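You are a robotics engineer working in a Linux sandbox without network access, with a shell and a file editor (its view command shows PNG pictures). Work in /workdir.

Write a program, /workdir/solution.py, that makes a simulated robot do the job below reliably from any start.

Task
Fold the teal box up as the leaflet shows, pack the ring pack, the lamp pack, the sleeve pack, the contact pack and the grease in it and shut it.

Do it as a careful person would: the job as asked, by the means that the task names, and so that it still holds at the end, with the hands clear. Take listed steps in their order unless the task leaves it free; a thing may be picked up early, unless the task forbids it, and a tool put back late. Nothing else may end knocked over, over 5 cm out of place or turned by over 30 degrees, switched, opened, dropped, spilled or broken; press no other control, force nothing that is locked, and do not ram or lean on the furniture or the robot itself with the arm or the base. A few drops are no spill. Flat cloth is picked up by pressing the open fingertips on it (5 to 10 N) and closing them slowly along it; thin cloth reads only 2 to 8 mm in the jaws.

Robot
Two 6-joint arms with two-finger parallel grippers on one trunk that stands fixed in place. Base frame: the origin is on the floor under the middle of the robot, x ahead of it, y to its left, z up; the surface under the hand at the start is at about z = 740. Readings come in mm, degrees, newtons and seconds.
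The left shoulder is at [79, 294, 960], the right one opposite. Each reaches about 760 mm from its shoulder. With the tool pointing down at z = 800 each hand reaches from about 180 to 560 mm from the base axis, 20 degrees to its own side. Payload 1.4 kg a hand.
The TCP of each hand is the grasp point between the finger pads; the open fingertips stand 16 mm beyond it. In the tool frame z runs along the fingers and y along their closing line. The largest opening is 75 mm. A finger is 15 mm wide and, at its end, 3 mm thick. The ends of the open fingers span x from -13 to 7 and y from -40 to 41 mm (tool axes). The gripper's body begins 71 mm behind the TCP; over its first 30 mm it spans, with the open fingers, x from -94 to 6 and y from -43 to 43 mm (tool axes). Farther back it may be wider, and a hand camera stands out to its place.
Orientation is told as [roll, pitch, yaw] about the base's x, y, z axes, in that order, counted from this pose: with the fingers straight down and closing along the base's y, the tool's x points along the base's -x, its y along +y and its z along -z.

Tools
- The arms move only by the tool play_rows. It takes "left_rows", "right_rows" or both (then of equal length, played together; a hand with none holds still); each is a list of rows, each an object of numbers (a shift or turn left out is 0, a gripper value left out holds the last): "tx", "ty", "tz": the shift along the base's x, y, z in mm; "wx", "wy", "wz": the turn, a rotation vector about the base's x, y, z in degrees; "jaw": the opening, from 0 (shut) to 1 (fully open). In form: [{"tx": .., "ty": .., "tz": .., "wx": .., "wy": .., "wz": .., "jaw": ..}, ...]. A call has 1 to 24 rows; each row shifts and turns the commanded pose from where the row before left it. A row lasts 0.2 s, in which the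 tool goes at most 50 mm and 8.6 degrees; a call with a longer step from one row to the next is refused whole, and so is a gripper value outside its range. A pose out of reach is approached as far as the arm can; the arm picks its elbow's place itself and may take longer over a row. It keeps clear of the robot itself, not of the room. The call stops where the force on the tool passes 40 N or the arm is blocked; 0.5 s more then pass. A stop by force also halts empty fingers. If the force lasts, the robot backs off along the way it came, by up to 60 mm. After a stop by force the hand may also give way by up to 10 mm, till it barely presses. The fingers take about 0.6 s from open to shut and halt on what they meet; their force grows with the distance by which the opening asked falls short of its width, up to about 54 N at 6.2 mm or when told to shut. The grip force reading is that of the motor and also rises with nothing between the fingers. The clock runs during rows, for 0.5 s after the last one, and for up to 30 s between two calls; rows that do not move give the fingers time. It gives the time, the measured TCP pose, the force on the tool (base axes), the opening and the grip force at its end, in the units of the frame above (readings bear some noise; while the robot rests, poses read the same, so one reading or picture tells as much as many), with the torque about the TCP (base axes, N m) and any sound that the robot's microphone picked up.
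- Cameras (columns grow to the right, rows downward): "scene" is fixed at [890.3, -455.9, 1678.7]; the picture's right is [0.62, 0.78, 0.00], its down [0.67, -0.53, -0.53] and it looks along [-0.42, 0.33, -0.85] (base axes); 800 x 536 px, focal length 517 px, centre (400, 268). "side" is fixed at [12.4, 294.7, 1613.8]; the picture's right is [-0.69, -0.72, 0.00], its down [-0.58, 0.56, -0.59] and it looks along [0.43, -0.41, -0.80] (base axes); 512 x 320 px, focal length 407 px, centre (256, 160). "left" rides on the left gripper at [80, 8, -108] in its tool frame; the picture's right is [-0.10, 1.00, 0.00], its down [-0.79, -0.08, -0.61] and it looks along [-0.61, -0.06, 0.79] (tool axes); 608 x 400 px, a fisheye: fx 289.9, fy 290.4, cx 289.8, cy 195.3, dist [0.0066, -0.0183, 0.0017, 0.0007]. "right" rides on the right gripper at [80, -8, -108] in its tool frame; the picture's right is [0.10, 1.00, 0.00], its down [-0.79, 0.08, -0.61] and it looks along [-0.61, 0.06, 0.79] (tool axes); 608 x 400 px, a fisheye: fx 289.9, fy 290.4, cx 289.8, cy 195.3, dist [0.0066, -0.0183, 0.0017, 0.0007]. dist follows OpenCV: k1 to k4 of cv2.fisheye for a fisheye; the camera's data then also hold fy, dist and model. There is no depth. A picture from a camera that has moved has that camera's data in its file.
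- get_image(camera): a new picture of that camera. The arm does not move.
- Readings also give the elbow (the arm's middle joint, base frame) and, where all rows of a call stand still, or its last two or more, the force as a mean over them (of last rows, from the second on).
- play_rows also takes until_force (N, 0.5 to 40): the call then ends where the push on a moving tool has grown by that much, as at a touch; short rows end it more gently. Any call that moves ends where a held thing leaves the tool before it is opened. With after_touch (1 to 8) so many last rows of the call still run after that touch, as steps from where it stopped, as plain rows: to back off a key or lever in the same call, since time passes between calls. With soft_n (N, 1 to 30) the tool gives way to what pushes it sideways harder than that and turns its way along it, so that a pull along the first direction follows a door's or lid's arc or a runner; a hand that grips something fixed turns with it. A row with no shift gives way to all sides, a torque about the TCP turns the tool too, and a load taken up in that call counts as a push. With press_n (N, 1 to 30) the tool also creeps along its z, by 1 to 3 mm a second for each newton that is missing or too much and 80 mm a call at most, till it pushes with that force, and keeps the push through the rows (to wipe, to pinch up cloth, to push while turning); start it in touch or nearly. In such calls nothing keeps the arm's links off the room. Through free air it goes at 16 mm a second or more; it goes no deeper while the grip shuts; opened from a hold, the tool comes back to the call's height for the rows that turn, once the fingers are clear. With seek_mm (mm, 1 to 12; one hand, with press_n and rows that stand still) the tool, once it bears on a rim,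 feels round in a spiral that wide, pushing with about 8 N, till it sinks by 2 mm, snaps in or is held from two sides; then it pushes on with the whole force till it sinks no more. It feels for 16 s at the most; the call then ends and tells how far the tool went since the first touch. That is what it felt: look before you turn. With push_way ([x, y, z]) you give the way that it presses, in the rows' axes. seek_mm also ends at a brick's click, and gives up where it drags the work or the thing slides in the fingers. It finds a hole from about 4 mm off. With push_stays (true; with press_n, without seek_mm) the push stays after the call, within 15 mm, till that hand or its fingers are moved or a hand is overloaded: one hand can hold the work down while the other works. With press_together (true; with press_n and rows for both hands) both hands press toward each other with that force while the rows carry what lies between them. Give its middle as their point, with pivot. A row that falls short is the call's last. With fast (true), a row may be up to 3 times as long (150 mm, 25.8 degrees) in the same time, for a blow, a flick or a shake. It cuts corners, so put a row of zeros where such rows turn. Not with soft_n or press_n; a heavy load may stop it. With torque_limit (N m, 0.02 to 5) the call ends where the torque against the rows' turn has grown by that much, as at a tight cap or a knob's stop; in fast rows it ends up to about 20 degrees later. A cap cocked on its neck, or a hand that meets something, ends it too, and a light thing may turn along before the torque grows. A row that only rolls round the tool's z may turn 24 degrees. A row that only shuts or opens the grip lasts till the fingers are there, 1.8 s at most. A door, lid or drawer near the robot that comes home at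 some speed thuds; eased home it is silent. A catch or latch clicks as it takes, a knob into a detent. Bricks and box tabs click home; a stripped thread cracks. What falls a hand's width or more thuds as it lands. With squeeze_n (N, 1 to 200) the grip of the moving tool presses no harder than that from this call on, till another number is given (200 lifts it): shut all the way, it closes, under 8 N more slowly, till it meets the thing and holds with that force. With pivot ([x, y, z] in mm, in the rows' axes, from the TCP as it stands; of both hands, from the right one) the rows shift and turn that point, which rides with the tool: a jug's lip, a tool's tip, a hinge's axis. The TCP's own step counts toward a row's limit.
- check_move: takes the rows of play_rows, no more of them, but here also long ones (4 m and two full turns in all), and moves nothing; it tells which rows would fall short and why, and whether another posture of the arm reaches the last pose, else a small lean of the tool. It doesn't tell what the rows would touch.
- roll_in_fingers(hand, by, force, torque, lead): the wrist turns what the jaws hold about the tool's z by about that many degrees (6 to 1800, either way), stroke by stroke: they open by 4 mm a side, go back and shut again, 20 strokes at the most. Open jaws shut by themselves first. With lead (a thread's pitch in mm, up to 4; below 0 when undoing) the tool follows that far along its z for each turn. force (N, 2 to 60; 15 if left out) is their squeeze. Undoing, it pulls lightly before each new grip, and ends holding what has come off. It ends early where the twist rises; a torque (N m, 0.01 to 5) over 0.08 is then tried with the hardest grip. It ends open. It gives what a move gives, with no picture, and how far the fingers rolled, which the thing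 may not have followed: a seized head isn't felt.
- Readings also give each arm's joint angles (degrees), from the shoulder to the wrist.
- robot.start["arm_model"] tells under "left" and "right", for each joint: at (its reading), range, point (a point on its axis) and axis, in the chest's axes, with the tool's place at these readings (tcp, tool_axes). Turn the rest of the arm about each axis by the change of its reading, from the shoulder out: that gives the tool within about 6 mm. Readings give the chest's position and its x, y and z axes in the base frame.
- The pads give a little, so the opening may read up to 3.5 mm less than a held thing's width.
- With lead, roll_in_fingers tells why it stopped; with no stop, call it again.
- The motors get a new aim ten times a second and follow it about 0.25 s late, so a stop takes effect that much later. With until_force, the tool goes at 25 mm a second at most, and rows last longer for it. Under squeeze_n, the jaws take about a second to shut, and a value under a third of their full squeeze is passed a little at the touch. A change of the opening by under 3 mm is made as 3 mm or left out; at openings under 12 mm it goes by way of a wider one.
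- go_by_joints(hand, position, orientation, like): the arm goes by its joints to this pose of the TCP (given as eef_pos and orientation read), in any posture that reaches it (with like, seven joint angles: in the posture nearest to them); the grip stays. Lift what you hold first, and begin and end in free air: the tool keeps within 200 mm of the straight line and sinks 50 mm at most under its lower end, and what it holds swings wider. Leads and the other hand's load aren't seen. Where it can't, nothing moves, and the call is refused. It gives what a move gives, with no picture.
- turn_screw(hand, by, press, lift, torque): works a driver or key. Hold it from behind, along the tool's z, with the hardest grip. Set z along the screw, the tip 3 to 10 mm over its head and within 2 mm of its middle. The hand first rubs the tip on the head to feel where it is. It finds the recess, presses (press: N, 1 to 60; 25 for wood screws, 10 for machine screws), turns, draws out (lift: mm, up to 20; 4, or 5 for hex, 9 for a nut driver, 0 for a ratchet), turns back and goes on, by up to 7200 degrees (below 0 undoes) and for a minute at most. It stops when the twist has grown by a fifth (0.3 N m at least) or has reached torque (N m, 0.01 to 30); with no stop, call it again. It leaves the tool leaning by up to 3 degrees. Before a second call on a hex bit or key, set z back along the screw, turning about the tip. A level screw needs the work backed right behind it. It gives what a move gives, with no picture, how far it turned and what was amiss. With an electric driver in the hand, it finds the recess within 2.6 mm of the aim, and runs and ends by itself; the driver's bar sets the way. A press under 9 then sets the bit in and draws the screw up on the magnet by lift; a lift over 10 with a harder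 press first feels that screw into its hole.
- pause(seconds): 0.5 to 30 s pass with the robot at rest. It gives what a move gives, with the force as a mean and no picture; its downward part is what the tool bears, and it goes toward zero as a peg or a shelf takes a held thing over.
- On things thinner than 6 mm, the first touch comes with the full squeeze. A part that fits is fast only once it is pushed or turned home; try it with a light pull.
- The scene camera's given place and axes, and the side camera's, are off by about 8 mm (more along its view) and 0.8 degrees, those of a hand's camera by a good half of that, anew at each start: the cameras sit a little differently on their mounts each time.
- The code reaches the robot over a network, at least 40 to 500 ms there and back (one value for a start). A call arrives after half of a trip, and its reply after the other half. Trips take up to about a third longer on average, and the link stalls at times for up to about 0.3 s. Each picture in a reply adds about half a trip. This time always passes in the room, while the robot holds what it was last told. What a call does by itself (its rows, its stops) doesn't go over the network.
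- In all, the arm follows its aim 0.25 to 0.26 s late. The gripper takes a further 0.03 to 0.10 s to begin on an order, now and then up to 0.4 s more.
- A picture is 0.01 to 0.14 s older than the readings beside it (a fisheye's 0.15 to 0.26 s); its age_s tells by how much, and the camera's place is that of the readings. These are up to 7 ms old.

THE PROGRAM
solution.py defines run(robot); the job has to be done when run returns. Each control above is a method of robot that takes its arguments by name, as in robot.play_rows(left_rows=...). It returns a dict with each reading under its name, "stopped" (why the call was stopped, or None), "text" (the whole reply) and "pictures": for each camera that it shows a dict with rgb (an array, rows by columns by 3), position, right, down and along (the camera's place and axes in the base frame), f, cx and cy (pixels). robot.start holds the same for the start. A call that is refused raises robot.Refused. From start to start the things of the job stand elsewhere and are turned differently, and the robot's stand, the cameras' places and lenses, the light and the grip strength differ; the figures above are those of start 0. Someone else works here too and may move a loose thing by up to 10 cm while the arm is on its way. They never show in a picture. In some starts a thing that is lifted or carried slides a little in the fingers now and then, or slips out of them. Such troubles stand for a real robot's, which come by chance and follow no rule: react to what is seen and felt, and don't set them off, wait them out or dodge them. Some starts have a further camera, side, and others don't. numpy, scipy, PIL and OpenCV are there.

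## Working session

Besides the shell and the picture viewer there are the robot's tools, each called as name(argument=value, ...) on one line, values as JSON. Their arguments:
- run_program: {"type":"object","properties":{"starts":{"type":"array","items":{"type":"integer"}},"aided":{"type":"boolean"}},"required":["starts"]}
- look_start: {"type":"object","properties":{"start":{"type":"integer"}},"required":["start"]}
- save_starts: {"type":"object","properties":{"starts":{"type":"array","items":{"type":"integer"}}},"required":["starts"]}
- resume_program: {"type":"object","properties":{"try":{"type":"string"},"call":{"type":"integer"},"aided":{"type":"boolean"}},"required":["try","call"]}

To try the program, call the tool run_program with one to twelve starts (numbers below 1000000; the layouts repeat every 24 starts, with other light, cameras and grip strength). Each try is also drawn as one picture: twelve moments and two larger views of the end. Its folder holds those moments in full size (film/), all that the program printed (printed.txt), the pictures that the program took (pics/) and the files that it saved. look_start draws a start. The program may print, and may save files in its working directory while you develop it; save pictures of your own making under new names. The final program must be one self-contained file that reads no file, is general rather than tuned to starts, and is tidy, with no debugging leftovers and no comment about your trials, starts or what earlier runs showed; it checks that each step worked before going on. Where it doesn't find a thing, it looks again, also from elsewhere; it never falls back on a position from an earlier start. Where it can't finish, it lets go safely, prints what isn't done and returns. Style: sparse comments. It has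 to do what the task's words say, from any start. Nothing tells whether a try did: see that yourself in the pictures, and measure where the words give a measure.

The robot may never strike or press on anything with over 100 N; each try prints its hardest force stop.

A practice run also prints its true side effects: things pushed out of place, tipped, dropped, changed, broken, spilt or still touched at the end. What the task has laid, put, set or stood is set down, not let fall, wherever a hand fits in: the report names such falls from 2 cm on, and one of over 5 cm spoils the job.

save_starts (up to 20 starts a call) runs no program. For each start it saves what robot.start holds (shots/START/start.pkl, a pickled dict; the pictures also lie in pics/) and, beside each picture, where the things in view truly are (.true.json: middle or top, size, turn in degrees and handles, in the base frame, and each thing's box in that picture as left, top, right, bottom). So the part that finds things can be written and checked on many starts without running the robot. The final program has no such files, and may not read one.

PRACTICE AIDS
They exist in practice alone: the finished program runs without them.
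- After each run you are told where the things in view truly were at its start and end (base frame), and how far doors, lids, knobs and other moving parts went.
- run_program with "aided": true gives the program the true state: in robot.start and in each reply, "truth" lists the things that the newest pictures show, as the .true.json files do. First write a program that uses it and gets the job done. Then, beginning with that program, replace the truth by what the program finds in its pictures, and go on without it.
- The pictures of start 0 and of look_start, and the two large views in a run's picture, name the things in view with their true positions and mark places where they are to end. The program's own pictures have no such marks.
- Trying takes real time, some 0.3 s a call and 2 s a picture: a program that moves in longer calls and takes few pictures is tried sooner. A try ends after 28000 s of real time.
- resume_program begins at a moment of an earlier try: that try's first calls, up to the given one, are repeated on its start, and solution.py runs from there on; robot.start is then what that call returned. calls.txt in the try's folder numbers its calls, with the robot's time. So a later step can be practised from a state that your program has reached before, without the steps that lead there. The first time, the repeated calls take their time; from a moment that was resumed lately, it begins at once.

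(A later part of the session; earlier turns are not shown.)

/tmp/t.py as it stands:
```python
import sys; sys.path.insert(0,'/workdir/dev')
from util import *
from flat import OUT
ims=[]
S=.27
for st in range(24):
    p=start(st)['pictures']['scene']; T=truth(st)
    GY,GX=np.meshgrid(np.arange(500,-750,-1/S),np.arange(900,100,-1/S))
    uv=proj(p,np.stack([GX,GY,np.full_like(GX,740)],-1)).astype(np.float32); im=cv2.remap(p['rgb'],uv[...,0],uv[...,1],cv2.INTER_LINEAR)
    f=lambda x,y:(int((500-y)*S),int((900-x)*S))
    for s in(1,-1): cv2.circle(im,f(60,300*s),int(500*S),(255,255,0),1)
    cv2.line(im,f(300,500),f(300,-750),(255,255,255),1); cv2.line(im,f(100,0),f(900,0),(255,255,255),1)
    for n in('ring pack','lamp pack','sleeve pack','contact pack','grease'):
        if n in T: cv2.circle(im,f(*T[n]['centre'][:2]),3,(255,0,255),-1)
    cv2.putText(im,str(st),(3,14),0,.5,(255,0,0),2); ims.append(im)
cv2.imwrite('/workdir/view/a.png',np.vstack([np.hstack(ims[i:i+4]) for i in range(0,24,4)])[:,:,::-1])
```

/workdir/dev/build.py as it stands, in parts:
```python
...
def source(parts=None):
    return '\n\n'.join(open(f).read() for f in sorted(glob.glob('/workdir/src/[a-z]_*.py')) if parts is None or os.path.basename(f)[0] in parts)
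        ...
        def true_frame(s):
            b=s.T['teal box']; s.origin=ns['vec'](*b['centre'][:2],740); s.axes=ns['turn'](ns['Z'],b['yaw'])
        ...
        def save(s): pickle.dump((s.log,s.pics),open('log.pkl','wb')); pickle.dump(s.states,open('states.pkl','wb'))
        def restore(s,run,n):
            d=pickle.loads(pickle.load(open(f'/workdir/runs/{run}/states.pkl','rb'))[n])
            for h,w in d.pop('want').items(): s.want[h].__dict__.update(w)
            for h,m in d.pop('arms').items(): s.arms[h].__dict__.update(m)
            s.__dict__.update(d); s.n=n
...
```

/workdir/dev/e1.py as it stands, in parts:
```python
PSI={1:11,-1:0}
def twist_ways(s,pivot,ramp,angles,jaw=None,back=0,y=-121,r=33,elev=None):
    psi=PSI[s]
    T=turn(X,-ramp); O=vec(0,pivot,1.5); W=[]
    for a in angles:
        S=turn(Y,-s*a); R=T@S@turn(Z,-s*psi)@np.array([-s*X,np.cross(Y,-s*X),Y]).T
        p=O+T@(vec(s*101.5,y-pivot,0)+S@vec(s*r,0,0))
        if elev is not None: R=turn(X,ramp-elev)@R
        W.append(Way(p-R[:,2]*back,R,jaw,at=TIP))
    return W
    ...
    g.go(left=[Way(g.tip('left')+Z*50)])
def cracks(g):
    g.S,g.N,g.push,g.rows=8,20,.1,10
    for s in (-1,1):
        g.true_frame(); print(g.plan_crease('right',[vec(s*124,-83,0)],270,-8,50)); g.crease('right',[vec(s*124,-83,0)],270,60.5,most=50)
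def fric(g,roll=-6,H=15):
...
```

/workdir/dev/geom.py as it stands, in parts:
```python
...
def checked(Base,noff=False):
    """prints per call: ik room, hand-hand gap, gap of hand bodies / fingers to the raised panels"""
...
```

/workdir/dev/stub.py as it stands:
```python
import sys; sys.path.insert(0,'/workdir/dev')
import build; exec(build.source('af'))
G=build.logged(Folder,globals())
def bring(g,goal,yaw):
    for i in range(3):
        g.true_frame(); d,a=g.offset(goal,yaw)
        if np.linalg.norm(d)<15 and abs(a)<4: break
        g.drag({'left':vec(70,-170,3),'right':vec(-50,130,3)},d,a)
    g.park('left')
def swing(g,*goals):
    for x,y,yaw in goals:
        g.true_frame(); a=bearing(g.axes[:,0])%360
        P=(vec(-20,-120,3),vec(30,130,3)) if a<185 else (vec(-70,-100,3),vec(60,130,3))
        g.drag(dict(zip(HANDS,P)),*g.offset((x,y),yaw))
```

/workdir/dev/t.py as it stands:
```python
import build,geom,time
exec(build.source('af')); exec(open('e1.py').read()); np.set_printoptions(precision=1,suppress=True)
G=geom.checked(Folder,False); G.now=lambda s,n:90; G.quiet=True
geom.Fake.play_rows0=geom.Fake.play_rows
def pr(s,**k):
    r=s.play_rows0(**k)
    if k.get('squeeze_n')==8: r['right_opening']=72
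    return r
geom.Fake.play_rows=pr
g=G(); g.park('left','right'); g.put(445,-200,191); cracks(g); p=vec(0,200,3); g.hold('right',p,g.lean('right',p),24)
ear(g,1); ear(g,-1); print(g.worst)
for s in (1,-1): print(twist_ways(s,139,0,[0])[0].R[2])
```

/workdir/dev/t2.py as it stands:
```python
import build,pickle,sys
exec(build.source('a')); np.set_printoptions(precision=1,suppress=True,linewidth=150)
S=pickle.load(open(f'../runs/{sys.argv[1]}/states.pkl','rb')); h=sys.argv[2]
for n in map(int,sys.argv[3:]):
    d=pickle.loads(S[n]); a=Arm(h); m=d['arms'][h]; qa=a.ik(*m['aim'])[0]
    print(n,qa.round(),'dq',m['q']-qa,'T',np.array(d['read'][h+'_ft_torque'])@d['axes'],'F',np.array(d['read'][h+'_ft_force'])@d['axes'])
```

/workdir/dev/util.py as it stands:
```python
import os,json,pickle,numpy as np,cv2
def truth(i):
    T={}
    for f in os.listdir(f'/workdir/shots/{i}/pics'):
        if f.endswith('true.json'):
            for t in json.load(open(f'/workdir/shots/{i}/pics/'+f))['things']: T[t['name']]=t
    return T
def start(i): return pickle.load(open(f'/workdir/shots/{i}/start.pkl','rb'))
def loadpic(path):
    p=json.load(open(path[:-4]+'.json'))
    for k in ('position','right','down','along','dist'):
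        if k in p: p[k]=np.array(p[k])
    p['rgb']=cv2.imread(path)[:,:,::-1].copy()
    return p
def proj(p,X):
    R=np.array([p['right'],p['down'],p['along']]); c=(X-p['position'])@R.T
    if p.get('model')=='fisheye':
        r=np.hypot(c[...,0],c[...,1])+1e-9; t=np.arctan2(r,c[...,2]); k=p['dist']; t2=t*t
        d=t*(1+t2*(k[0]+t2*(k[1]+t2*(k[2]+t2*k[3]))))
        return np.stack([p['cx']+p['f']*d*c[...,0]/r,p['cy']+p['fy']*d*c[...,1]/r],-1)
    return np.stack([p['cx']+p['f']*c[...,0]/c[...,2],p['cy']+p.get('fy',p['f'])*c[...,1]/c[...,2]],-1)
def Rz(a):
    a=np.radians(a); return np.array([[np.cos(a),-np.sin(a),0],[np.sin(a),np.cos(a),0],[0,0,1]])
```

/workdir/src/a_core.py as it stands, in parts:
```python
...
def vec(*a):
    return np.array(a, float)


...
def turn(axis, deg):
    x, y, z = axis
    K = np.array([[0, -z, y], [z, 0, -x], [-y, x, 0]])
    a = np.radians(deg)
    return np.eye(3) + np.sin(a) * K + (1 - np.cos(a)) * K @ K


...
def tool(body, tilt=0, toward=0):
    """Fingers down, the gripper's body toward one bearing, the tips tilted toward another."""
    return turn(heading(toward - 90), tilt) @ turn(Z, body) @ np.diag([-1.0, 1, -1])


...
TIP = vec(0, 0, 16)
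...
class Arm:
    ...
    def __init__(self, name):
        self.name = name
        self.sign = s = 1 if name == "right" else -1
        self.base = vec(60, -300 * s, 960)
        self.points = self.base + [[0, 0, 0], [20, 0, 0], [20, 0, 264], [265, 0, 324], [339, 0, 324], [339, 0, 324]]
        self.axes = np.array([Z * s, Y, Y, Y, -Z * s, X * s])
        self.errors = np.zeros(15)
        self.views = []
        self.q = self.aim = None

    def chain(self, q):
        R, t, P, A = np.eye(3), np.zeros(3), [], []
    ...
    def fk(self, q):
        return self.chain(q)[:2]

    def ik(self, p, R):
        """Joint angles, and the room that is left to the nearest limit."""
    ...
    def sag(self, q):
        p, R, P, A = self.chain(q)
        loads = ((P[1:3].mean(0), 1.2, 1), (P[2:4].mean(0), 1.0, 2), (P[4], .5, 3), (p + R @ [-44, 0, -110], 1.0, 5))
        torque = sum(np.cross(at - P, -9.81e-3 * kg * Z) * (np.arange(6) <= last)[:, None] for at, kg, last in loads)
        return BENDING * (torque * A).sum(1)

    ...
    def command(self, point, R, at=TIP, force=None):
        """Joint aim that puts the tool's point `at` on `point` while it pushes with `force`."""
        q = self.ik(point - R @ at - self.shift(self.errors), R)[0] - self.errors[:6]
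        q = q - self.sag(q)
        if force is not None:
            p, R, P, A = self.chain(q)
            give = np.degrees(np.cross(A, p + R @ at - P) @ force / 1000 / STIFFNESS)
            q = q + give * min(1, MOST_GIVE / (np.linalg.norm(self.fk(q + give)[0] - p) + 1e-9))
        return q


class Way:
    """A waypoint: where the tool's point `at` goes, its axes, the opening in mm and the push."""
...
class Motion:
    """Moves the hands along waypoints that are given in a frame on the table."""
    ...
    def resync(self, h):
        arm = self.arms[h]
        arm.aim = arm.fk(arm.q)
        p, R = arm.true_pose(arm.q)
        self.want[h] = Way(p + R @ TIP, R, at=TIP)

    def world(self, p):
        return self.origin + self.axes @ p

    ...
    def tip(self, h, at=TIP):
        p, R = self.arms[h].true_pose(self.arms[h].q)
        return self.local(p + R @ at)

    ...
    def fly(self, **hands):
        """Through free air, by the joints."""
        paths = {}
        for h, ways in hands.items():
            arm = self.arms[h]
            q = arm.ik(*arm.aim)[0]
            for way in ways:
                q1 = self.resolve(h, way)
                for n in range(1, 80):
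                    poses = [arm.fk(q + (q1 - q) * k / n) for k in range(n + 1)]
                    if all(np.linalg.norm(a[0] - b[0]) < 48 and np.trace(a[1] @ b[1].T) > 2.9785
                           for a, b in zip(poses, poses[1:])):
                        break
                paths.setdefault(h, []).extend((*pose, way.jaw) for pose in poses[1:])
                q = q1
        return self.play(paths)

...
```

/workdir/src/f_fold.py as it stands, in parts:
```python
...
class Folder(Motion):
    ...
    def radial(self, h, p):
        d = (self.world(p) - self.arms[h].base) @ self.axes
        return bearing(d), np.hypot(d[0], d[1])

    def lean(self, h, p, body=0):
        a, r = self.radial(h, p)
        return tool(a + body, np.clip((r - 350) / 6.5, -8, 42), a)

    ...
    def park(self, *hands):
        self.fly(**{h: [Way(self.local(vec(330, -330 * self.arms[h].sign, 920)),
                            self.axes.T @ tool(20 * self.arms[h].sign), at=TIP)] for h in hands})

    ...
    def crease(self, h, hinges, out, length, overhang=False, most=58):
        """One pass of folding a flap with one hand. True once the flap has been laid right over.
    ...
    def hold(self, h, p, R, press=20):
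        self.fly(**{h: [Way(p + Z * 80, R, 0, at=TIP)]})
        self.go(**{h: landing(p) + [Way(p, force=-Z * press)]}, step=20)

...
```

run_program(starts=[8,80], aided=true)

```text
start 8: the program ran to its end; ended at 57 s after 22 calls; force stops 1, the hardest at 40 N; side effects: none; picture: runs/040_start8/film.png
truly, at the start (base frame, mm): teal box middle [505.0, 21.0, 741.0], turned 161.0 degrees; ring pack middle [612.0, 309.0, 750.0], turned -54.0 degrees; teal box inside top [505.0, 19.0, 743.0], turned 161.0 degrees; lamp pack middle [536.0, 373.0, 751.0], turned -38.0 degrees; sleeve pack middle [393.0, 244.0, 750.0], turned -137.0 degrees; contact pack middle [462.0, 310.0, 749.0], turned 155.0 degrees; grease middle [301.0, 219.0, 750.0], turned -89.0 degrees; teal box right back ear middle [347.0, -43.0, 741.0], turned to 0.0 degrees (shut 90.0, open 0.0); teal box right side middle [384.0, 63.0, 741.0], turned to 0.0 degrees (shut 90.0, open 0.0); teal box right lid wing middle [320.0, -152.0, 741.0], turned to 0.0 degrees (shut 90.0, open 0.0); teal box right front ear middle [422.0, 169.0, 741.0], turned to -0.0 degrees (shut 90.0, open 0.0); teal box back wall middle [468.0, -86.0, 741.0], turned to -0.0 degrees (shut 90.0, open 0.0); green patch lead middle [287.0, 473.0, 743.0]; green patch plug middle [405.0, 439.0, 745.0], turned -78.0 degrees; teal box lid middle [432.0, -188.0, 741.0], turned to 0.0 degrees (shut 90.0, open 0.0); teal box front wall middle [543.0, 128.0, 741.0], turned to -0.0 degrees (shut 90.0, open 0.0)
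truly, at the end (base frame, mm): teal box middle [445.0, -212.0, 742.0], turned -170.0 degrees; ring pack middle [612.0, 309.0, 750.0], turned -54.0 degrees; teal box inside top [445.0, -214.0, 743.0], turned -170.0 degrees; lamp pack middle [536.0, 373.0, 751.0], turned -38.0 degrees; sleeve pack middle [393.0, 244.0, 750.0], turned -137.0 degrees; contact pack middle [462.0, 310.0, 749.0], turned 155.0 degrees; grease middle [301.0, 219.0, 750.0], turned -89.0 degrees; teal box lid middle [484.0, -430.0, 742.0], turned to 0.0 degrees (shut 90.0, open 0.0); teal box right front ear middle [300.0, -126.0, 753.0], turned to 22.7 degrees (shut 90.0, open 0.0); teal box back wall middle [465.0, -323.0, 742.0], turned to -0.0 degrees (shut 90.0, open 0.0); teal box right lid wing middle [369.0, -454.0, 742.0], turned to 0.1 degrees (shut 90.0, open 0.0); teal box inner wall middle [415.0, -42.0, 742.0], turned to 0.0 degrees (shut 90.0, open 0.0); teal box wall top middle [420.0, -71.0, 742.0], turned to -0.0 degrees (shut 90.0, open 0.0); teal box lid flap middle [502.0, -532.0, 742.0], turned to 0.1 degrees (shut 90.0, open 0.0); teal box left lid wing middle [600.0, -412.0, 742.0], turned to 0.1 degrees (shut 90.0, open 0.0); teal box front wall middle [425.0, -100.0, 742.0], turned to 0.0 degrees (shut 90.0, open 0.0)
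truly, parts that move: teal box right back ear turns from 90 (shut) to 0 (open) degrees: 0 at the start, 0 to 0 on the way, 0 at the end; teal box right side turns from 90 (shut) to 0 (open) degrees: 0 at the start, -0.1 to 0 on the way, -0 at the end; teal box right lid wing turns from 90 (shut) to 0 (open) degrees: 0 at the start, 0 to 0.1 on the way, 0.1 at the end; teal box right front ear turns from 90 (shut) to 0 (open) degrees: -0 at the start, -0 to 53.5 on the way, 22.7 at the end; teal box back wall turns from 90 (shut) to 0 (open) degrees: -0 at the start, -0 to -0 on the way, -0 at the end; teal box lid turns from 90 (shut) to 0 (open) degrees: 0 at the start, 0 to 0 on the way, 0 at the end; teal box front wall turns from 90 (shut) to 0 (open) degrees: -0 at the start, -0 to 0.1 on the way, 0 at the end; teal box inner wall turns from 90 (shut) to 0 (open) degrees: -0 at the start, -0 to -0 on the way, 0 at the end

start 80: the program ran to its end; ended at 60 s after 22 calls; force stops 1, the hardest at 40 N; side effects: none; picture: runs/040_start80/film.png
truly, at the start (base frame, mm): teal box middle [505.0, 21.0, 741.0], turned 161.0 degrees; ring pack middle [612.0, 309.0, 750.0], turned -54.0 degrees; teal box inside top [505.0, 19.0, 743.0], turned 161.0 degrees; lamp pack middle [536.0, 373.0, 751.0], turned -38.0 degrees; sleeve pack middle [393.0, 244.0, 750.0], turned -137.0 degrees; contact pack middle [462.0, 310.0, 749.0], turned 155.0 degrees; grease middle [301.0, 219.0, 750.0], turned -89.0 degrees; teal box right back ear middle [347.0, -43.0, 741.0], turned to 0.0 degrees (shut 90.0, open 0.0); teal box right side middle [384.0, 63.0, 741.0], turned to 0.0 degrees (shut 90.0, open 0.0); teal box right lid wing middle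 [320.0, -152.0, 741.0], turned to 0.0 degrees (shut 90.0, open 0.0); teal box back wall middle [468.0, -86.0, 741.0], turned to -0.0 degrees (shut 90.0, open 0.0); teal box right front ear middle [422.0, 169.0, 741.0], turned to -0.0 degrees (shut 90.0, open 0.0); teal box lid middle [432.0, -188.0, 741.0], turned to 0.0 degrees (shut 90.0, open 0.0); green patch lead middle [287.0, 473.0, 743.0]; green patch plug middle [405.0, 439.0, 745.0], turned -78.0 degrees; teal box front wall middle [543.0, 128.0, 741.0], turned to -0.0 degrees (shut 90.0, open 0.0)
truly, at the end (base frame, mm): teal box middle [446.0, -203.0, 742.0], turned -170.0 degrees; ring pack middle [612.0, 309.0, 750.0], turned -54.0 degrees; teal box inside top [447.0, -204.0, 743.0], turned -170.0 degrees; lamp pack middle [536.0, 373.0, 751.0], turned -38.0 degrees; sleeve pack middle [393.0, 244.0, 750.0], turned -137.0 degrees; contact pack middle [462.0, 310.0, 749.0], turned 155.0 degrees; grease middle [301.0, 219.0, 750.0], turned -89.0 degrees; teal box lid middle [483.0, -421.0, 741.0], turned to 0.0 degrees (shut 90.0, open 0.0); teal box right front ear middle [302.0, -115.0, 751.0], turned to 18.8 degrees (shut 90.0, open 0.0); teal box back wall middle [465.0, -314.0, 742.0], turned to -0.0 degrees (shut 90.0, open 0.0); teal box right lid wing middle [368.0, -444.0, 742.0], turned to 0.1 degrees (shut 90.0, open 0.0); teal box left lid wing middle [600.0, -404.0, 742.0], turned to 0.1 degrees (shut 90.0, open 0.0); teal box wall top middle [422.0, -61.0, 742.0], turned to -0.0 degrees (shut 90.0, open 0.0); teal box inner wall middle [417.0, -32.0, 742.0], turned to 0.0 degrees (shut 90.0, open 0.0); teal box lid flap middle [501.0, -523.0, 742.0], turned to 0.1 degrees (shut 90.0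, open 0.0); teal box front wall middle [427.0, -91.0, 742.0], turned to 0.2 degrees (shut 90.0, open 0.0)
truly, parts that move: teal box right back ear turns from 90 (shut) to 0 (open) degrees: 0 at the start, 0 to 0 on the way, 0 at the end; teal box right side turns from 90 (shut) to 0 (open) degrees: 0 at the start, 0 to 0 on the way, -0 at the end; teal box right lid wing turns from 90 (shut) to 0 (open) degrees: 0 at the start, 0 to 0.1 on the way, 0.1 at the end; teal box back wall turns from 90 (shut) to 0 (open) degrees: -0 at the start, -0 to -0 on the way, -0 at the end; teal box right front ear turns from 90 (shut) to 0 (open) degrees: -0 at the start, -0 to 18.8 on the way, 18.8 at the end; teal box lid turns from 90 (shut) to 0 (open) degrees: 0 at the start, 0 to 0 on the way, 0 at the end; teal box front wall turns from 90 (shut) to 0 (open) degrees: -0 at the start, -0 to 0.2 on the way, 0.2 at the end; teal box inner wall turns from 90 (shut) to 0 (open) degrees: -0 at the start, -0 to 0.1 on the way, 0 at the end
```

```bash
cd /workdir; for f in runs/040_start*/out.txt; do echo $f; sed -n '/crease/,$p' $f | grep -v np.f | cut -c1-170; done
```

```text
runs/040_start8/out.txt
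#7 crease t=19 r[-124 -153 87] e[0 -1 3] F[-7 -3 0] o75/0 | 444,-201,189 
#8 go t=22 r[-123 -147 -1] e[1 -11 1] F[-2 -4 3] o75/0 | 444,-201,189 
#9 go t=23 r[-120 -75 -3] e[4 -3 -6] F[-5 -2 16] o75/0 | 444,-201,189 
#10 go t=25 r[-119 -76 -3] e[5 -3 -6] F[-1 -1 15] o71/5 | 443,-200,189 
#11 crease t=28 r[-120 -66 -13] e[4 6 -16] F[5 -2 9] o27/0 | 443,-203,189 LFe=4
#12 go t=31 r[-121 -73 68] e[3 0 -5] F[-6 0 -1] o75/0 | 443,-207,189 
#13 crease t=33 r[123 -154 82] e[-1 -2 -1] F[-3 -1 -2] o75/0 | 443,-207,189 
#14 go t=36 r[122 -146 0] e[-2 -10 2] F[-3 -6 4] o75/0 | 443,-207,189 
#15 go t=37 r[120 -73 0] e[-2 -2 -3] F[-2 0 20] o75/0 | 443,-207,189 
#16 go t=39 r[120 -75 0] e[-2 -4 -3] F[0 -1 16] o68/10 | 442,-205,189 
#17 crease t=42 r[120 -73 2] e[-2 -2 -1] F[-5 -2 8] o54/7 | 445,-213,190 RFe=54
#18 go t=44 r[124 -71 71] e[2 0 -2] F[2 1 -1] o74/0 | 445,-213,190 RFe=23
#19 hold t=46 r[0 198 84] e[0 -2 1] F[-5 3 -1] o45/0 | 445,-213,190 
#20 go t=49 r[8 197 -6] e[8 -3 -9] F[-5 2 18] o1/5 | 445,-212,190 
#21 ear t=54 l[125 -159 82] e[-3 0 1] F[-2 2 0] o30/0 | 445,-212,190 
#22 go t=57 stopped in row 12 (left hand): the force on the tool passed its limit at 40 N (the readings are from after the stop); the commanded pose is now the measured o
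runs/040_start80/out.txt
#7 crease t=20 r[-123 -156 84] e[1 -3 0] F[11 5 0] o75/0 | 443,-197,188 
#8 go t=23 r[-126 -151 3] e[-2 -16 5] F[-2 -4 4] o75/2 | 443,-197,188 
#9 go t=25 r[-123 -80 1] e[4 -3 -2] F[-3 -1 15] o75/0 | 443,-197,188 
#10 go t=27 r[-123 -80 0] e[5 -3 -3] F[-1 -2 16] o64/6 | 443,-195,188 
#11 crease t=29 r[-126 -84 4] e[1 -7 1] F[4 -5 11] o54/7 | 445,-199,189 LFe=53
#12 go t=32 r[-124 -77 66] e[4 0 -7] F[4 1 -2] o75/0 | 444,-200,189 LFe=23
#13 crease t=34 r[124 -151 82] e[0 2 -1] F[1 2 1] o75/0 | 444,-200,189 
#14 go t=37 r[121 -147 3] e[-3 -12 5] F[-4 -7 5] o75/2 | 444,-200,189 
#15 go t=39 r[119 -74 3] e[-3 -2 0] F[0 1 20] o75/0 | 444,-200,189 
#16 go t=41 r[119 -76 3] e[-2 -3 0] F[-1 0 19] o68/7 | 444,-197,189 
#17 crease t=43 r[119 -74 1] e[-3 -1 -2] F[-1 -4 7] o47/0 | 446,-202,189 RFe=19
#18 go t=46 r[122 -73 72] e[0 0 -1] F[-5 1 0] o75/0 | 446,-202,190 
#19 hold t=49 r[0 200 84] e[0 0 1] F[-3 1 -2] o36/0 | 446,-202,190 
#20 go t=52 r[5 198 -3] e[5 -2 -6] F[-3 1 20] o0/0 | 446,-202,190 
#21 ear t=57 l[126 -160 82] e[-2 -1 1] F[-1 0 -4] o30/0 | 446,-202,190 
#22 go t=60 stopped in row 12 (left hand): the force on the tool passed its limit at 40 N (the readings are from after the stop); the commanded pose is now the measured o
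```

```bash
cd /workdir/dev
python3 - <<'E'
s=open('e1.py').read()
a=s.index('def twist_ways'); b=s.index('def cracks')
s=s[:a]+'''
def ew(s,ramp,a,e,jaw=None,back=0,r=33,d=39):
    T=turn(X,-ramp); S=turn(Y,-s*a); E=turn(X,-e); O=vec(0,139,1.5)
    R=T@S@E@turn(Z,-s*PSI[s])@np.array([-s*X,s*Z,Y]).T
    p=O+T@(vec(s*101.5,-222,0)+S@E@vec(s*r,-d,0))
    return Way(p-R[:,2]*back,R,jaw,at=TIP)
def ear(g,s,ramp=22):
    w=ew(s,0,0,28,30,34); g.fly(left=[Way(w.point+Z*40-Y*10,w.R,30,at=TIP)])
    g.go(left=[ew(s,0,0,28,30,b) for b in(34,0,0)],step=12)
    g.go(left=[Way(jaw=0)]*4,squeeze_n=200)
    g.go(left=[ew(s,ramp*k,0,28*(1-k)) for k in (.3,.6,1)],step=25)
    for A in (range(0,91,15),(105,120,135),(150,165,165,165,165),(140,115,88)): g.go(left=[ew(s,ramp,a,0) for a in A],step=30)
    g.go(left=[ew(s,14,88,0)]+[ew(s,14,88,0,22)]*3+[ew(s,14,88,0,22,35)])
    g.go(left=[Way(g.tip('left')+Z*50)])
'''+s[b:]
open('e1.py','w').write(s)
E
cat > ../solution.py <<'E'
exec(open('/workdir/dev/stub.py').read()); exec(open('/workdir/dev/e1.py').read())
def run(robot):
    g=G(robot); g.restore('040_start80',20)
    try:
        for s in (1,-1): g.true_frame(); ear(g,s)
        g.park('left')
    except Trouble: pass
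    finally: g.save()
E
sed -i '/^for s in/d' t.py; python3 t.py | cut -c1-130
```

```text
(-0.20000000000000107, (np.float64(-124.0), np.float64(-83.0), np.float64(0.0)), -90, -24, -16, 50)
crease  t=13 room 27 gap 999 body 10 rtable
(np.float64(4.978321492487838), (np.float64(124.0), np.float64(-83.0), np.float64(0.0)), -90, 12, 8, 50)
go  t=59 room -7 gap 999 body 5 ltable
go  t=60 room 5 gap 999 body 56 ltable
[np.float64(-7.336341778252375), 999, np.float64(4.966306301742065)]
```

```bash
cd /workdir/dev; sed -i 's/^ear(g,1); ear(g,-1)/g.quiet=False; ear(g,1); ear(g,-1)/' t.py; python3 t.py | tail -n +4 | cut -c1-42 | paste - - -
```

```text
ear  t=40 room 9 gap 999 body 70 ltable	go  t=42 room 10 gap 999 body 27 ltable	go  t=44 room 11 gap 999 body 27 ltable
go  t=46 room 10 gap 999 body 70 ltable	go  t=49 room 10 gap 999 body 53 ltable	go  t=52 room 23 gap 999 body 53 ltable
go  t=54 room 17 gap 999 body 68 ltable	go  t=57 room 19 gap 999 body 52 ltable	go  t=59 room -7 gap 999 body 5 ltable
go  t=60 room 5 gap 999 body 56 ltable	ear  t=64 room 19 gap 999 body 29 ltable	go  t=66 room 17 gap 999 body 33 ltable
go  t=68 room 17 gap 999 body 33 ltable	go  t=70 room 21 gap 999 body 76 ltable	go  t=73 room 20 gap 999 body 81 ltable
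go  t=75 room 31 gap 999 body 81 ltable	go  t=77 room 22 gap 999 body 91 ltable	go  t=81 room 29 gap 999 body 80 ltable
go  t=83 room 21 gap 999 body 33 ltable	go  t=84 room 21 gap 999 body 90 ltable	[np.float64(-7.336341778252375), 999, np.f
```

```bash
cd /workdir/dev; sed -i 's/ew(s,14,88/ew(s,21,88/g' e1.py; python3 t.py | tail -1
```

```text
[np.float64(8.935375767465132), 999, np.float64(9.98070336765511)]
```

resume_program(try="040_start80", call=20, aided=true)

```text
start 80: the program ran to its end; ended at 104 s after 21 calls; force stops 0; side effects: kitbox lid is still touched; picture: runs/041_start80/film.png
truly, at the start (base frame, mm): teal box middle [505.0, 21.0, 741.0], turned 161.0 degrees; ring pack middle [612.0, 309.0, 750.0], turned -54.0 degrees; teal box inside top [505.0, 19.0, 743.0], turned 161.0 degrees; lamp pack middle [536.0, 373.0, 751.0], turned -38.0 degrees; sleeve pack middle [393.0, 244.0, 750.0], turned -137.0 degrees; contact pack middle [462.0, 310.0, 749.0], turned 155.0 degrees; grease middle [301.0, 219.0, 750.0], turned -89.0 degrees; teal box right back ear middle [347.0, -43.0, 741.0], turned to 0.0 degrees (shut 90.0, open 0.0); teal box right side middle [384.0, 63.0, 741.0], turned to 0.0 degrees (shut 90.0, open 0.0); teal box right lid wing middle [320.0, -152.0, 741.0], turned to 0.0 degrees (shut 90.0, open 0.0); teal box back wall middle [468.0, -86.0, 741.0], turned to -0.0 degrees (shut 90.0, open 0.0); teal box right front ear middle [422.0, 169.0, 741.0], turned to -0.0 degrees (shut 90.0, open 0.0); teal box lid middle [432.0, -188.0, 741.0], turned to 0.0 degrees (shut 90.0, open 0.0); green patch lead middle [287.0, 473.0, 743.0]; green patch plug middle [405.0, 439.0, 745.0], turned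 -78.0 degrees; teal box front wall middle [543.0, 128.0, 741.0], turned to -0.0 degrees (shut 90.0, open 0.0)
truly, at the end (base frame, mm): teal box middle [446.0, -202.0, 742.0], turned -171.0 degrees; ring pack middle [612.0, 309.0, 750.0], turned -54.0 degrees; teal box inside top [446.0, -204.0, 744.0], turned -171.0 degrees; lamp pack middle [536.0, 373.0, 751.0], turned -38.0 degrees; sleeve pack middle [393.0, 244.0, 750.0], turned -137.0 degrees; contact pack middle [462.0, 310.0, 749.0], turned 155.0 degrees; grease middle [301.0, 219.0, 750.0], turned -89.0 degrees; teal box lid middle [481.0, -421.0, 741.0], turned to 1.8 degrees (shut 90.0, open 0.0); teal box back wall middle [464.0, -314.0, 742.0], turned to -2.3 degrees (shut 90.0, open 0.0); teal box right lid wing middle [366.0, -443.0, 742.0], turned to 0.1 degrees (shut 90.0, open 0.0); teal box left lid wing middle [598.0, -405.0, 742.0], turned to 0.2 degrees (shut 90.0, open 0.0); teal box lid flap middle [498.0, -523.0, 742.0], turned to 0.1 degrees (shut 90.0, open 0.0); teal box right back ear middle [357.0, -331.0, 769.0], turned to -1.4 degrees (shut 90.0, open 0.0); teal box left back ear middle [590.0, -293.0, 744.0], turned to 0.8 degrees (shut 90.0, open 0.0); teal box right side middle [339.0, -220.0, 768.0], turned to 76.8 degrees (shut 90.0, open 0.0); green patch plug middle [405.0, 439.0, 745.0], turned -78.0 degrees
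truly, parts that move: teal box right back ear turns from 90 (shut) to 0 (open) degrees: 0 at the start, -6.5 to 0 on the way, -1.4 at the end; teal box right side turns from 90 (shut) to 0 (open) degrees: 0 at the start, -0.1 to 76.8 on the way, 76.8 at the end; teal box right lid wing turns from 90 (shut) to 0 (open) degrees: 0 at the start, 0 to 0.1 on the way, 0.1 at the end; teal box back wall turns from 90 (shut) to 0 (open) degrees: -0 at the start, -2.3 to 5.7 on the way, -2.3 at the end; teal box right front ear turns from 90 (shut) to 0 (open) degrees: -0 at the start, -1.3 to 28.1 on the way, 8.4 at the end; teal box lid turns from 90 (shut) to 0 (open) degrees: 0 at the start, 0 to 20 on the way, 1.8 at the end; teal box front wall turns from 90 (shut) to 0 (open) degrees: -0 at the start, -5.7 to 0.9 on the way, 0.9 at the end; teal box inner wall turns from 90 (shut) to 0 (open) degrees: -0 at the start, -1.3 to 0.1 on the way, -0.4 at the end
```

```bash
cd /workdir; for f in runs/041_start*/out.txt; do echo $f; cat $f | cut -c1-170; done; cd dev; python3 t2.py 041_start80 left 25 26 27 35 36 37
```

```text
runs/041_start80/out.txt
#21 ear t=57 l[126 -158 76] e[-2 -1 0] F[2 -2 3] o30/0 | 446,-202,190 RFe=19
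#22 go t=59 l[135 -117 21] e[0 1 1] F[-1 -1 -4] o30/0 | 446,-202,190 
#23 go t=61 l[135 -117 21] e[0 1 1] F[1 -3 3] o2/55 | 446,-202,190 RFe=28
#24 go t=63 l[135 -107 88] e[0 -4 -11] F[-1 1 -2] o2/55 | 447,-208,190 t19 z782 B=6 Lid=14 RFe=5
#25 go t=66 l[105 -91 129] e[4 0 -1] F[0 -4 3] o2/55 | 446,-212,190 t22 z792 B=2 Lid=20 RFe=1
#26 go t=68 l[80 -94 121] e[2 0 0] F[1 -3 1] o2/55 | 446,-212,190 t23 z792 B=3 F=-4 I=-1 Lid=19 RBe=-4 T=-1
#27 go t=71 l[78 -96 117] e[8 4 10] F[5 -5 2] o7/55 | 446,-211,190 t22 z790 B=5 F=-6 Lid=18 RBe=-6 RFe=-1 T=-2
#28 go t=74 l[104 -93 125] e[2 -2 -5] F[-3 -1 -3] o2/55 | 446,-210,190 t21 z789 B=4 F=-2 Lid=17 RBe=-2 RFe=1
#29 go t=76 l[104 -127 128] e[1 1 -4] F[1 0 1] o22/0 | 445,-202,190 B=-2 LBe=1 Lid=2 RBe=-1 RFe=8 T=0
#30 go t=77 l[103 -127 175] e[0 0 -3] F[0 1 -4] o22/0 | 445,-202,190 
#31 ear t=80 l[-134 -156 79] e[0 1 3] F[7 -3 2] o30/0 | 445,-202,190 I=0 LFe=22
#32 go t=83 l[-141 -127 26] e[-7 -10 7] F[7 -9 4] o30/0 | 445,-202,190 t1 z742 LFe=20
#33 go t=85 l[-134 -116 28] e[1 1 8] F[0 0 1] o0/40 | 446,-202,189 t1 z742 F=1 LFe=24
#34 go t=87 l[-137 -107 93] e[-2 -4 -6] F[-10 5 -4] o0/42 | 446,-202,189 t1 z742 
#35 go t=90 l[-101 -91 127] e[0 0 -3] F[-9 6 -3] o0/40 | 446,-202,189 t1 z742 
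#36 go t=92 l[-79 -95 117] e[0 0 -4] F[-2 1 -4] o0/42 | 446,-202,189 t1 z742 
#37 go t=94 l[-70 -99 111] e[-1 1 4] F[1 0 0] o0/41 | 446,-202,189 t1 z742 
#38 go t=98 l[-102 -89 133] e[1 2 3] F[-5 4 0] o0/42 | 446,-202,189 t1 z742 
#39 go t=100 l[-104 -124 134] e[-2 1 -4] F[-5 4 -3] o22/0 | 446,-202,189 t1 z742 
#40 go t=101 l[-106 -124 179] e[-2 1 -5] F[-2 2 -2] o22/0 | 446,-202,189 t1 z742 
#41 park t=104 l[18 -542 180] e[-3 1 0] F[-3 1 0] o22/0 | 446,-202,189 t1 z742 R=77
25 [ 45.  33. 130. -56.  54.  -8.] dq [ 0.3 -0.1  0.3  0.  -0.2 -1.1] T [-0.1  0.2 -0.2] F [ 0.5 -4.1  3.3]
26 [ 41.  36. 126. -53.  58.  34.] dq [ 0.1 -0.1  0.2 -0.3 -0.5 -1.1] T [ 0.   0.3 -0.2] F [ 1.4 -2.7  1.4]
27 [ 39.  39. 125. -49.  60.  60.] dq [ 0.9 -1.1  0.7 -2.7 -1.6 -8.2] T [-0.1  1.5 -0.1] F [ 5.4 -5.1  2.2]
35 [ 28.  52.  76.  -1.  41. -27.] dq [-0.   0.4 -0.4  0.5 -0.   0.5] T [-0.  -0.2 -0. ] F [-8.5  5.7 -2.8]
36 [ 31.  45.  95. -15.  44. -69.] dq [-0.1  0.5 -0.6  0.7 -0.3  0.2] T [ 0.1 -0.  -0.1] F [-1.7  0.5 -3.9]
37 [ 31.  45. 103. -24.  44. -99.] dq [ 0.  -0.4 -0.3  0.4  0.   0.4] T [ 0.  0. -0.] F [ 0.8 -0.2 -0.4]
```

```bash
cd /workdir/dev
python3 - <<'E'
s=open('../src/a_core.py').read()
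s=s.replace("""        self.q = self.aim = None
""","""        self.q = self.aim = None
        self.lag = np.zeros(6)
""")
s=s.replace("        q = q - self.sag(q)\n","        q = q - self.sag(q) + self.lag\n")
s=s.replace("""        arm.aim = arm.fk(arm.q)
""","""        arm.aim, arm.lag = arm.fk(arm.q), np.zeros(6)
""")
s=s.replace("""    def world(self, p):""","""    def trim(self, h):
        \"\"\"Makes up for what the joints trail by, as long as the hand goes on the same way.\"\"\"
        arm = self.arms[h]
        arm.lag = np.clip(arm.ik(*arm.aim)[0] - arm.q, -2.5, 2.5)

    def world(self, p):""")
s=s.replace("""            q = arm.ik(*arm.aim)[0]
""","""            q, arm.lag = arm.ik(*arm.aim)[0], np.zeros(6)
""")
open('../src/a_core.py','w').write(s)
s=open('e1.py').read()
a=s.index('def ear('); b=s.index('def cracks')
s=s[:a]+'''def ear(g,s,ramp=22):
    w=ew(s,0,0,28,30,48); g.fly(left=[Way(w.point+Z*30,w.R,30,at=TIP)])
    g.go(left=[ew(s,0,0,28,30,b) for b in(52,32)],step=12); g.trim('left')
    g.go(left=[ew(s,0,0,28,30,b) for b in(28,0)],step=10)
    g.go(left=[Way(jaw=0)]*4,squeeze_n=200); g.arms['left'].lag*=0
    g.go(left=[ew(s,ramp*k,0,28*(1-k)) for k in (.3,.6,1)]+[ew(s,ramp,a,0) for a in range(15,136,15)],step=30)
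    g.go(left=[ew(s,ramp,a,0) for a in (145,152,158)]+[Way()]*15)
    g.go(left=[ew(s,ramp,a,0) for a in (140,115,84)]+[Way(jaw=22)]*3+[ew(s,ramp,84,0,22,35)])
    g.go(left=[Way(g.tip('left')+Z*50)])
def pusher(g,h,p):
    a,r=g.radial(h,p); return tool(a,np.clip((r-350)/6.5,16,42),a)
def sweep_ear(g,h,s,t,top=150,r=36,z=9):
    O=vec(s*101.5,t*83,z); W=[]
    for a in range(0,top+1,15):
        c,n=np.cos(np.radians(a)),np.sin(np.radians(a)); u=vec(-s*n,t*c,0); m=vec(s*c,t*n,0)
        W.append(Way(O+u*r+m*5,force=-m*1.5))
    p=O+vec(s*42,t*r,0); R=pusher(g,h,O)
    g.fly(**{h:[Way(p+Z*85,R,0,at=TIP)]})
    g.go(**{h:[Way(p+Z*10),Way(p)]+W+[Way()]*4},step=20)
    q=O+vec(-s*52,-t*8,0)
    g.go(**{h:[Way(q),Way(q+vec(-s*22,0,0)),Way(q+vec(-s*22,0,80))]},step=25)
'''+s[b:]
open('e1.py','w').write(s)
E
cat > ../solution.py <<'E'
exec(open('/workdir/dev/stub.py').read()); exec(open('/workdir/dev/e1.py').read())
def run(robot):
    g=G(robot); g.restore('041_start80',30)
    try:
        g.true_frame(); ear(g,-1)
        for s in (-1,1): g.true_frame(); sweep_ear(g,'left',s,-1)
        p=vec(0,-170,3); g.hold('left',p,g.lean('left',p),15); g.go(right=[Way(),Way(vec(0,200,100))])
        for s in (-1,1): g.true_frame(); sweep_ear(g,'right',s,1)
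        p=vec(0,200,3); g.hold('right',p,g.lean('right',p),24); g.go(left=[Way(),Way(vec(0,-170,100))])
        g.true_frame(); fric(g)
        g.park('left')
    except Trouble: pass
    finally: g.save()
E
cat > t.py <<'E'
import build,geom,time,re
exec(build.source('af')); exec(open('e1.py').read()); np.set_printoptions(precision=1,suppress=True)
G=geom.checked(Folder,False); G.now=lambda s,n:90; G.quiet=True; G.save=lambda s:0; G.cached_cal=lambda s:0; G.no=80
def restore(g,*a):
    g.park('left','right'); g.put(445,-202,190); p=vec(0,200,3); g.hold('right',p,g.lean('right',p),24); g.ang=dict(R=80,L=80)
G.restore=restore
exec(open('../solution.py').read().split('\n',1)[1].replace('G(robot)','G()').replace('finally: g.save()','finally: print(g.worst)')); run(0)
E
python3 t.py | cut -c1-130
```

```text
go  t=79 room 50 gap 999 body 3 rRBe
go  t=90 room 27 gap 999 body 9 rRBe
go  t=93 room 13 gap 999 body 3 rRBe
[np.float64(8.601367608489928), np.float64(113.86064065893902), np.float64(3.0376823153806147)]
```

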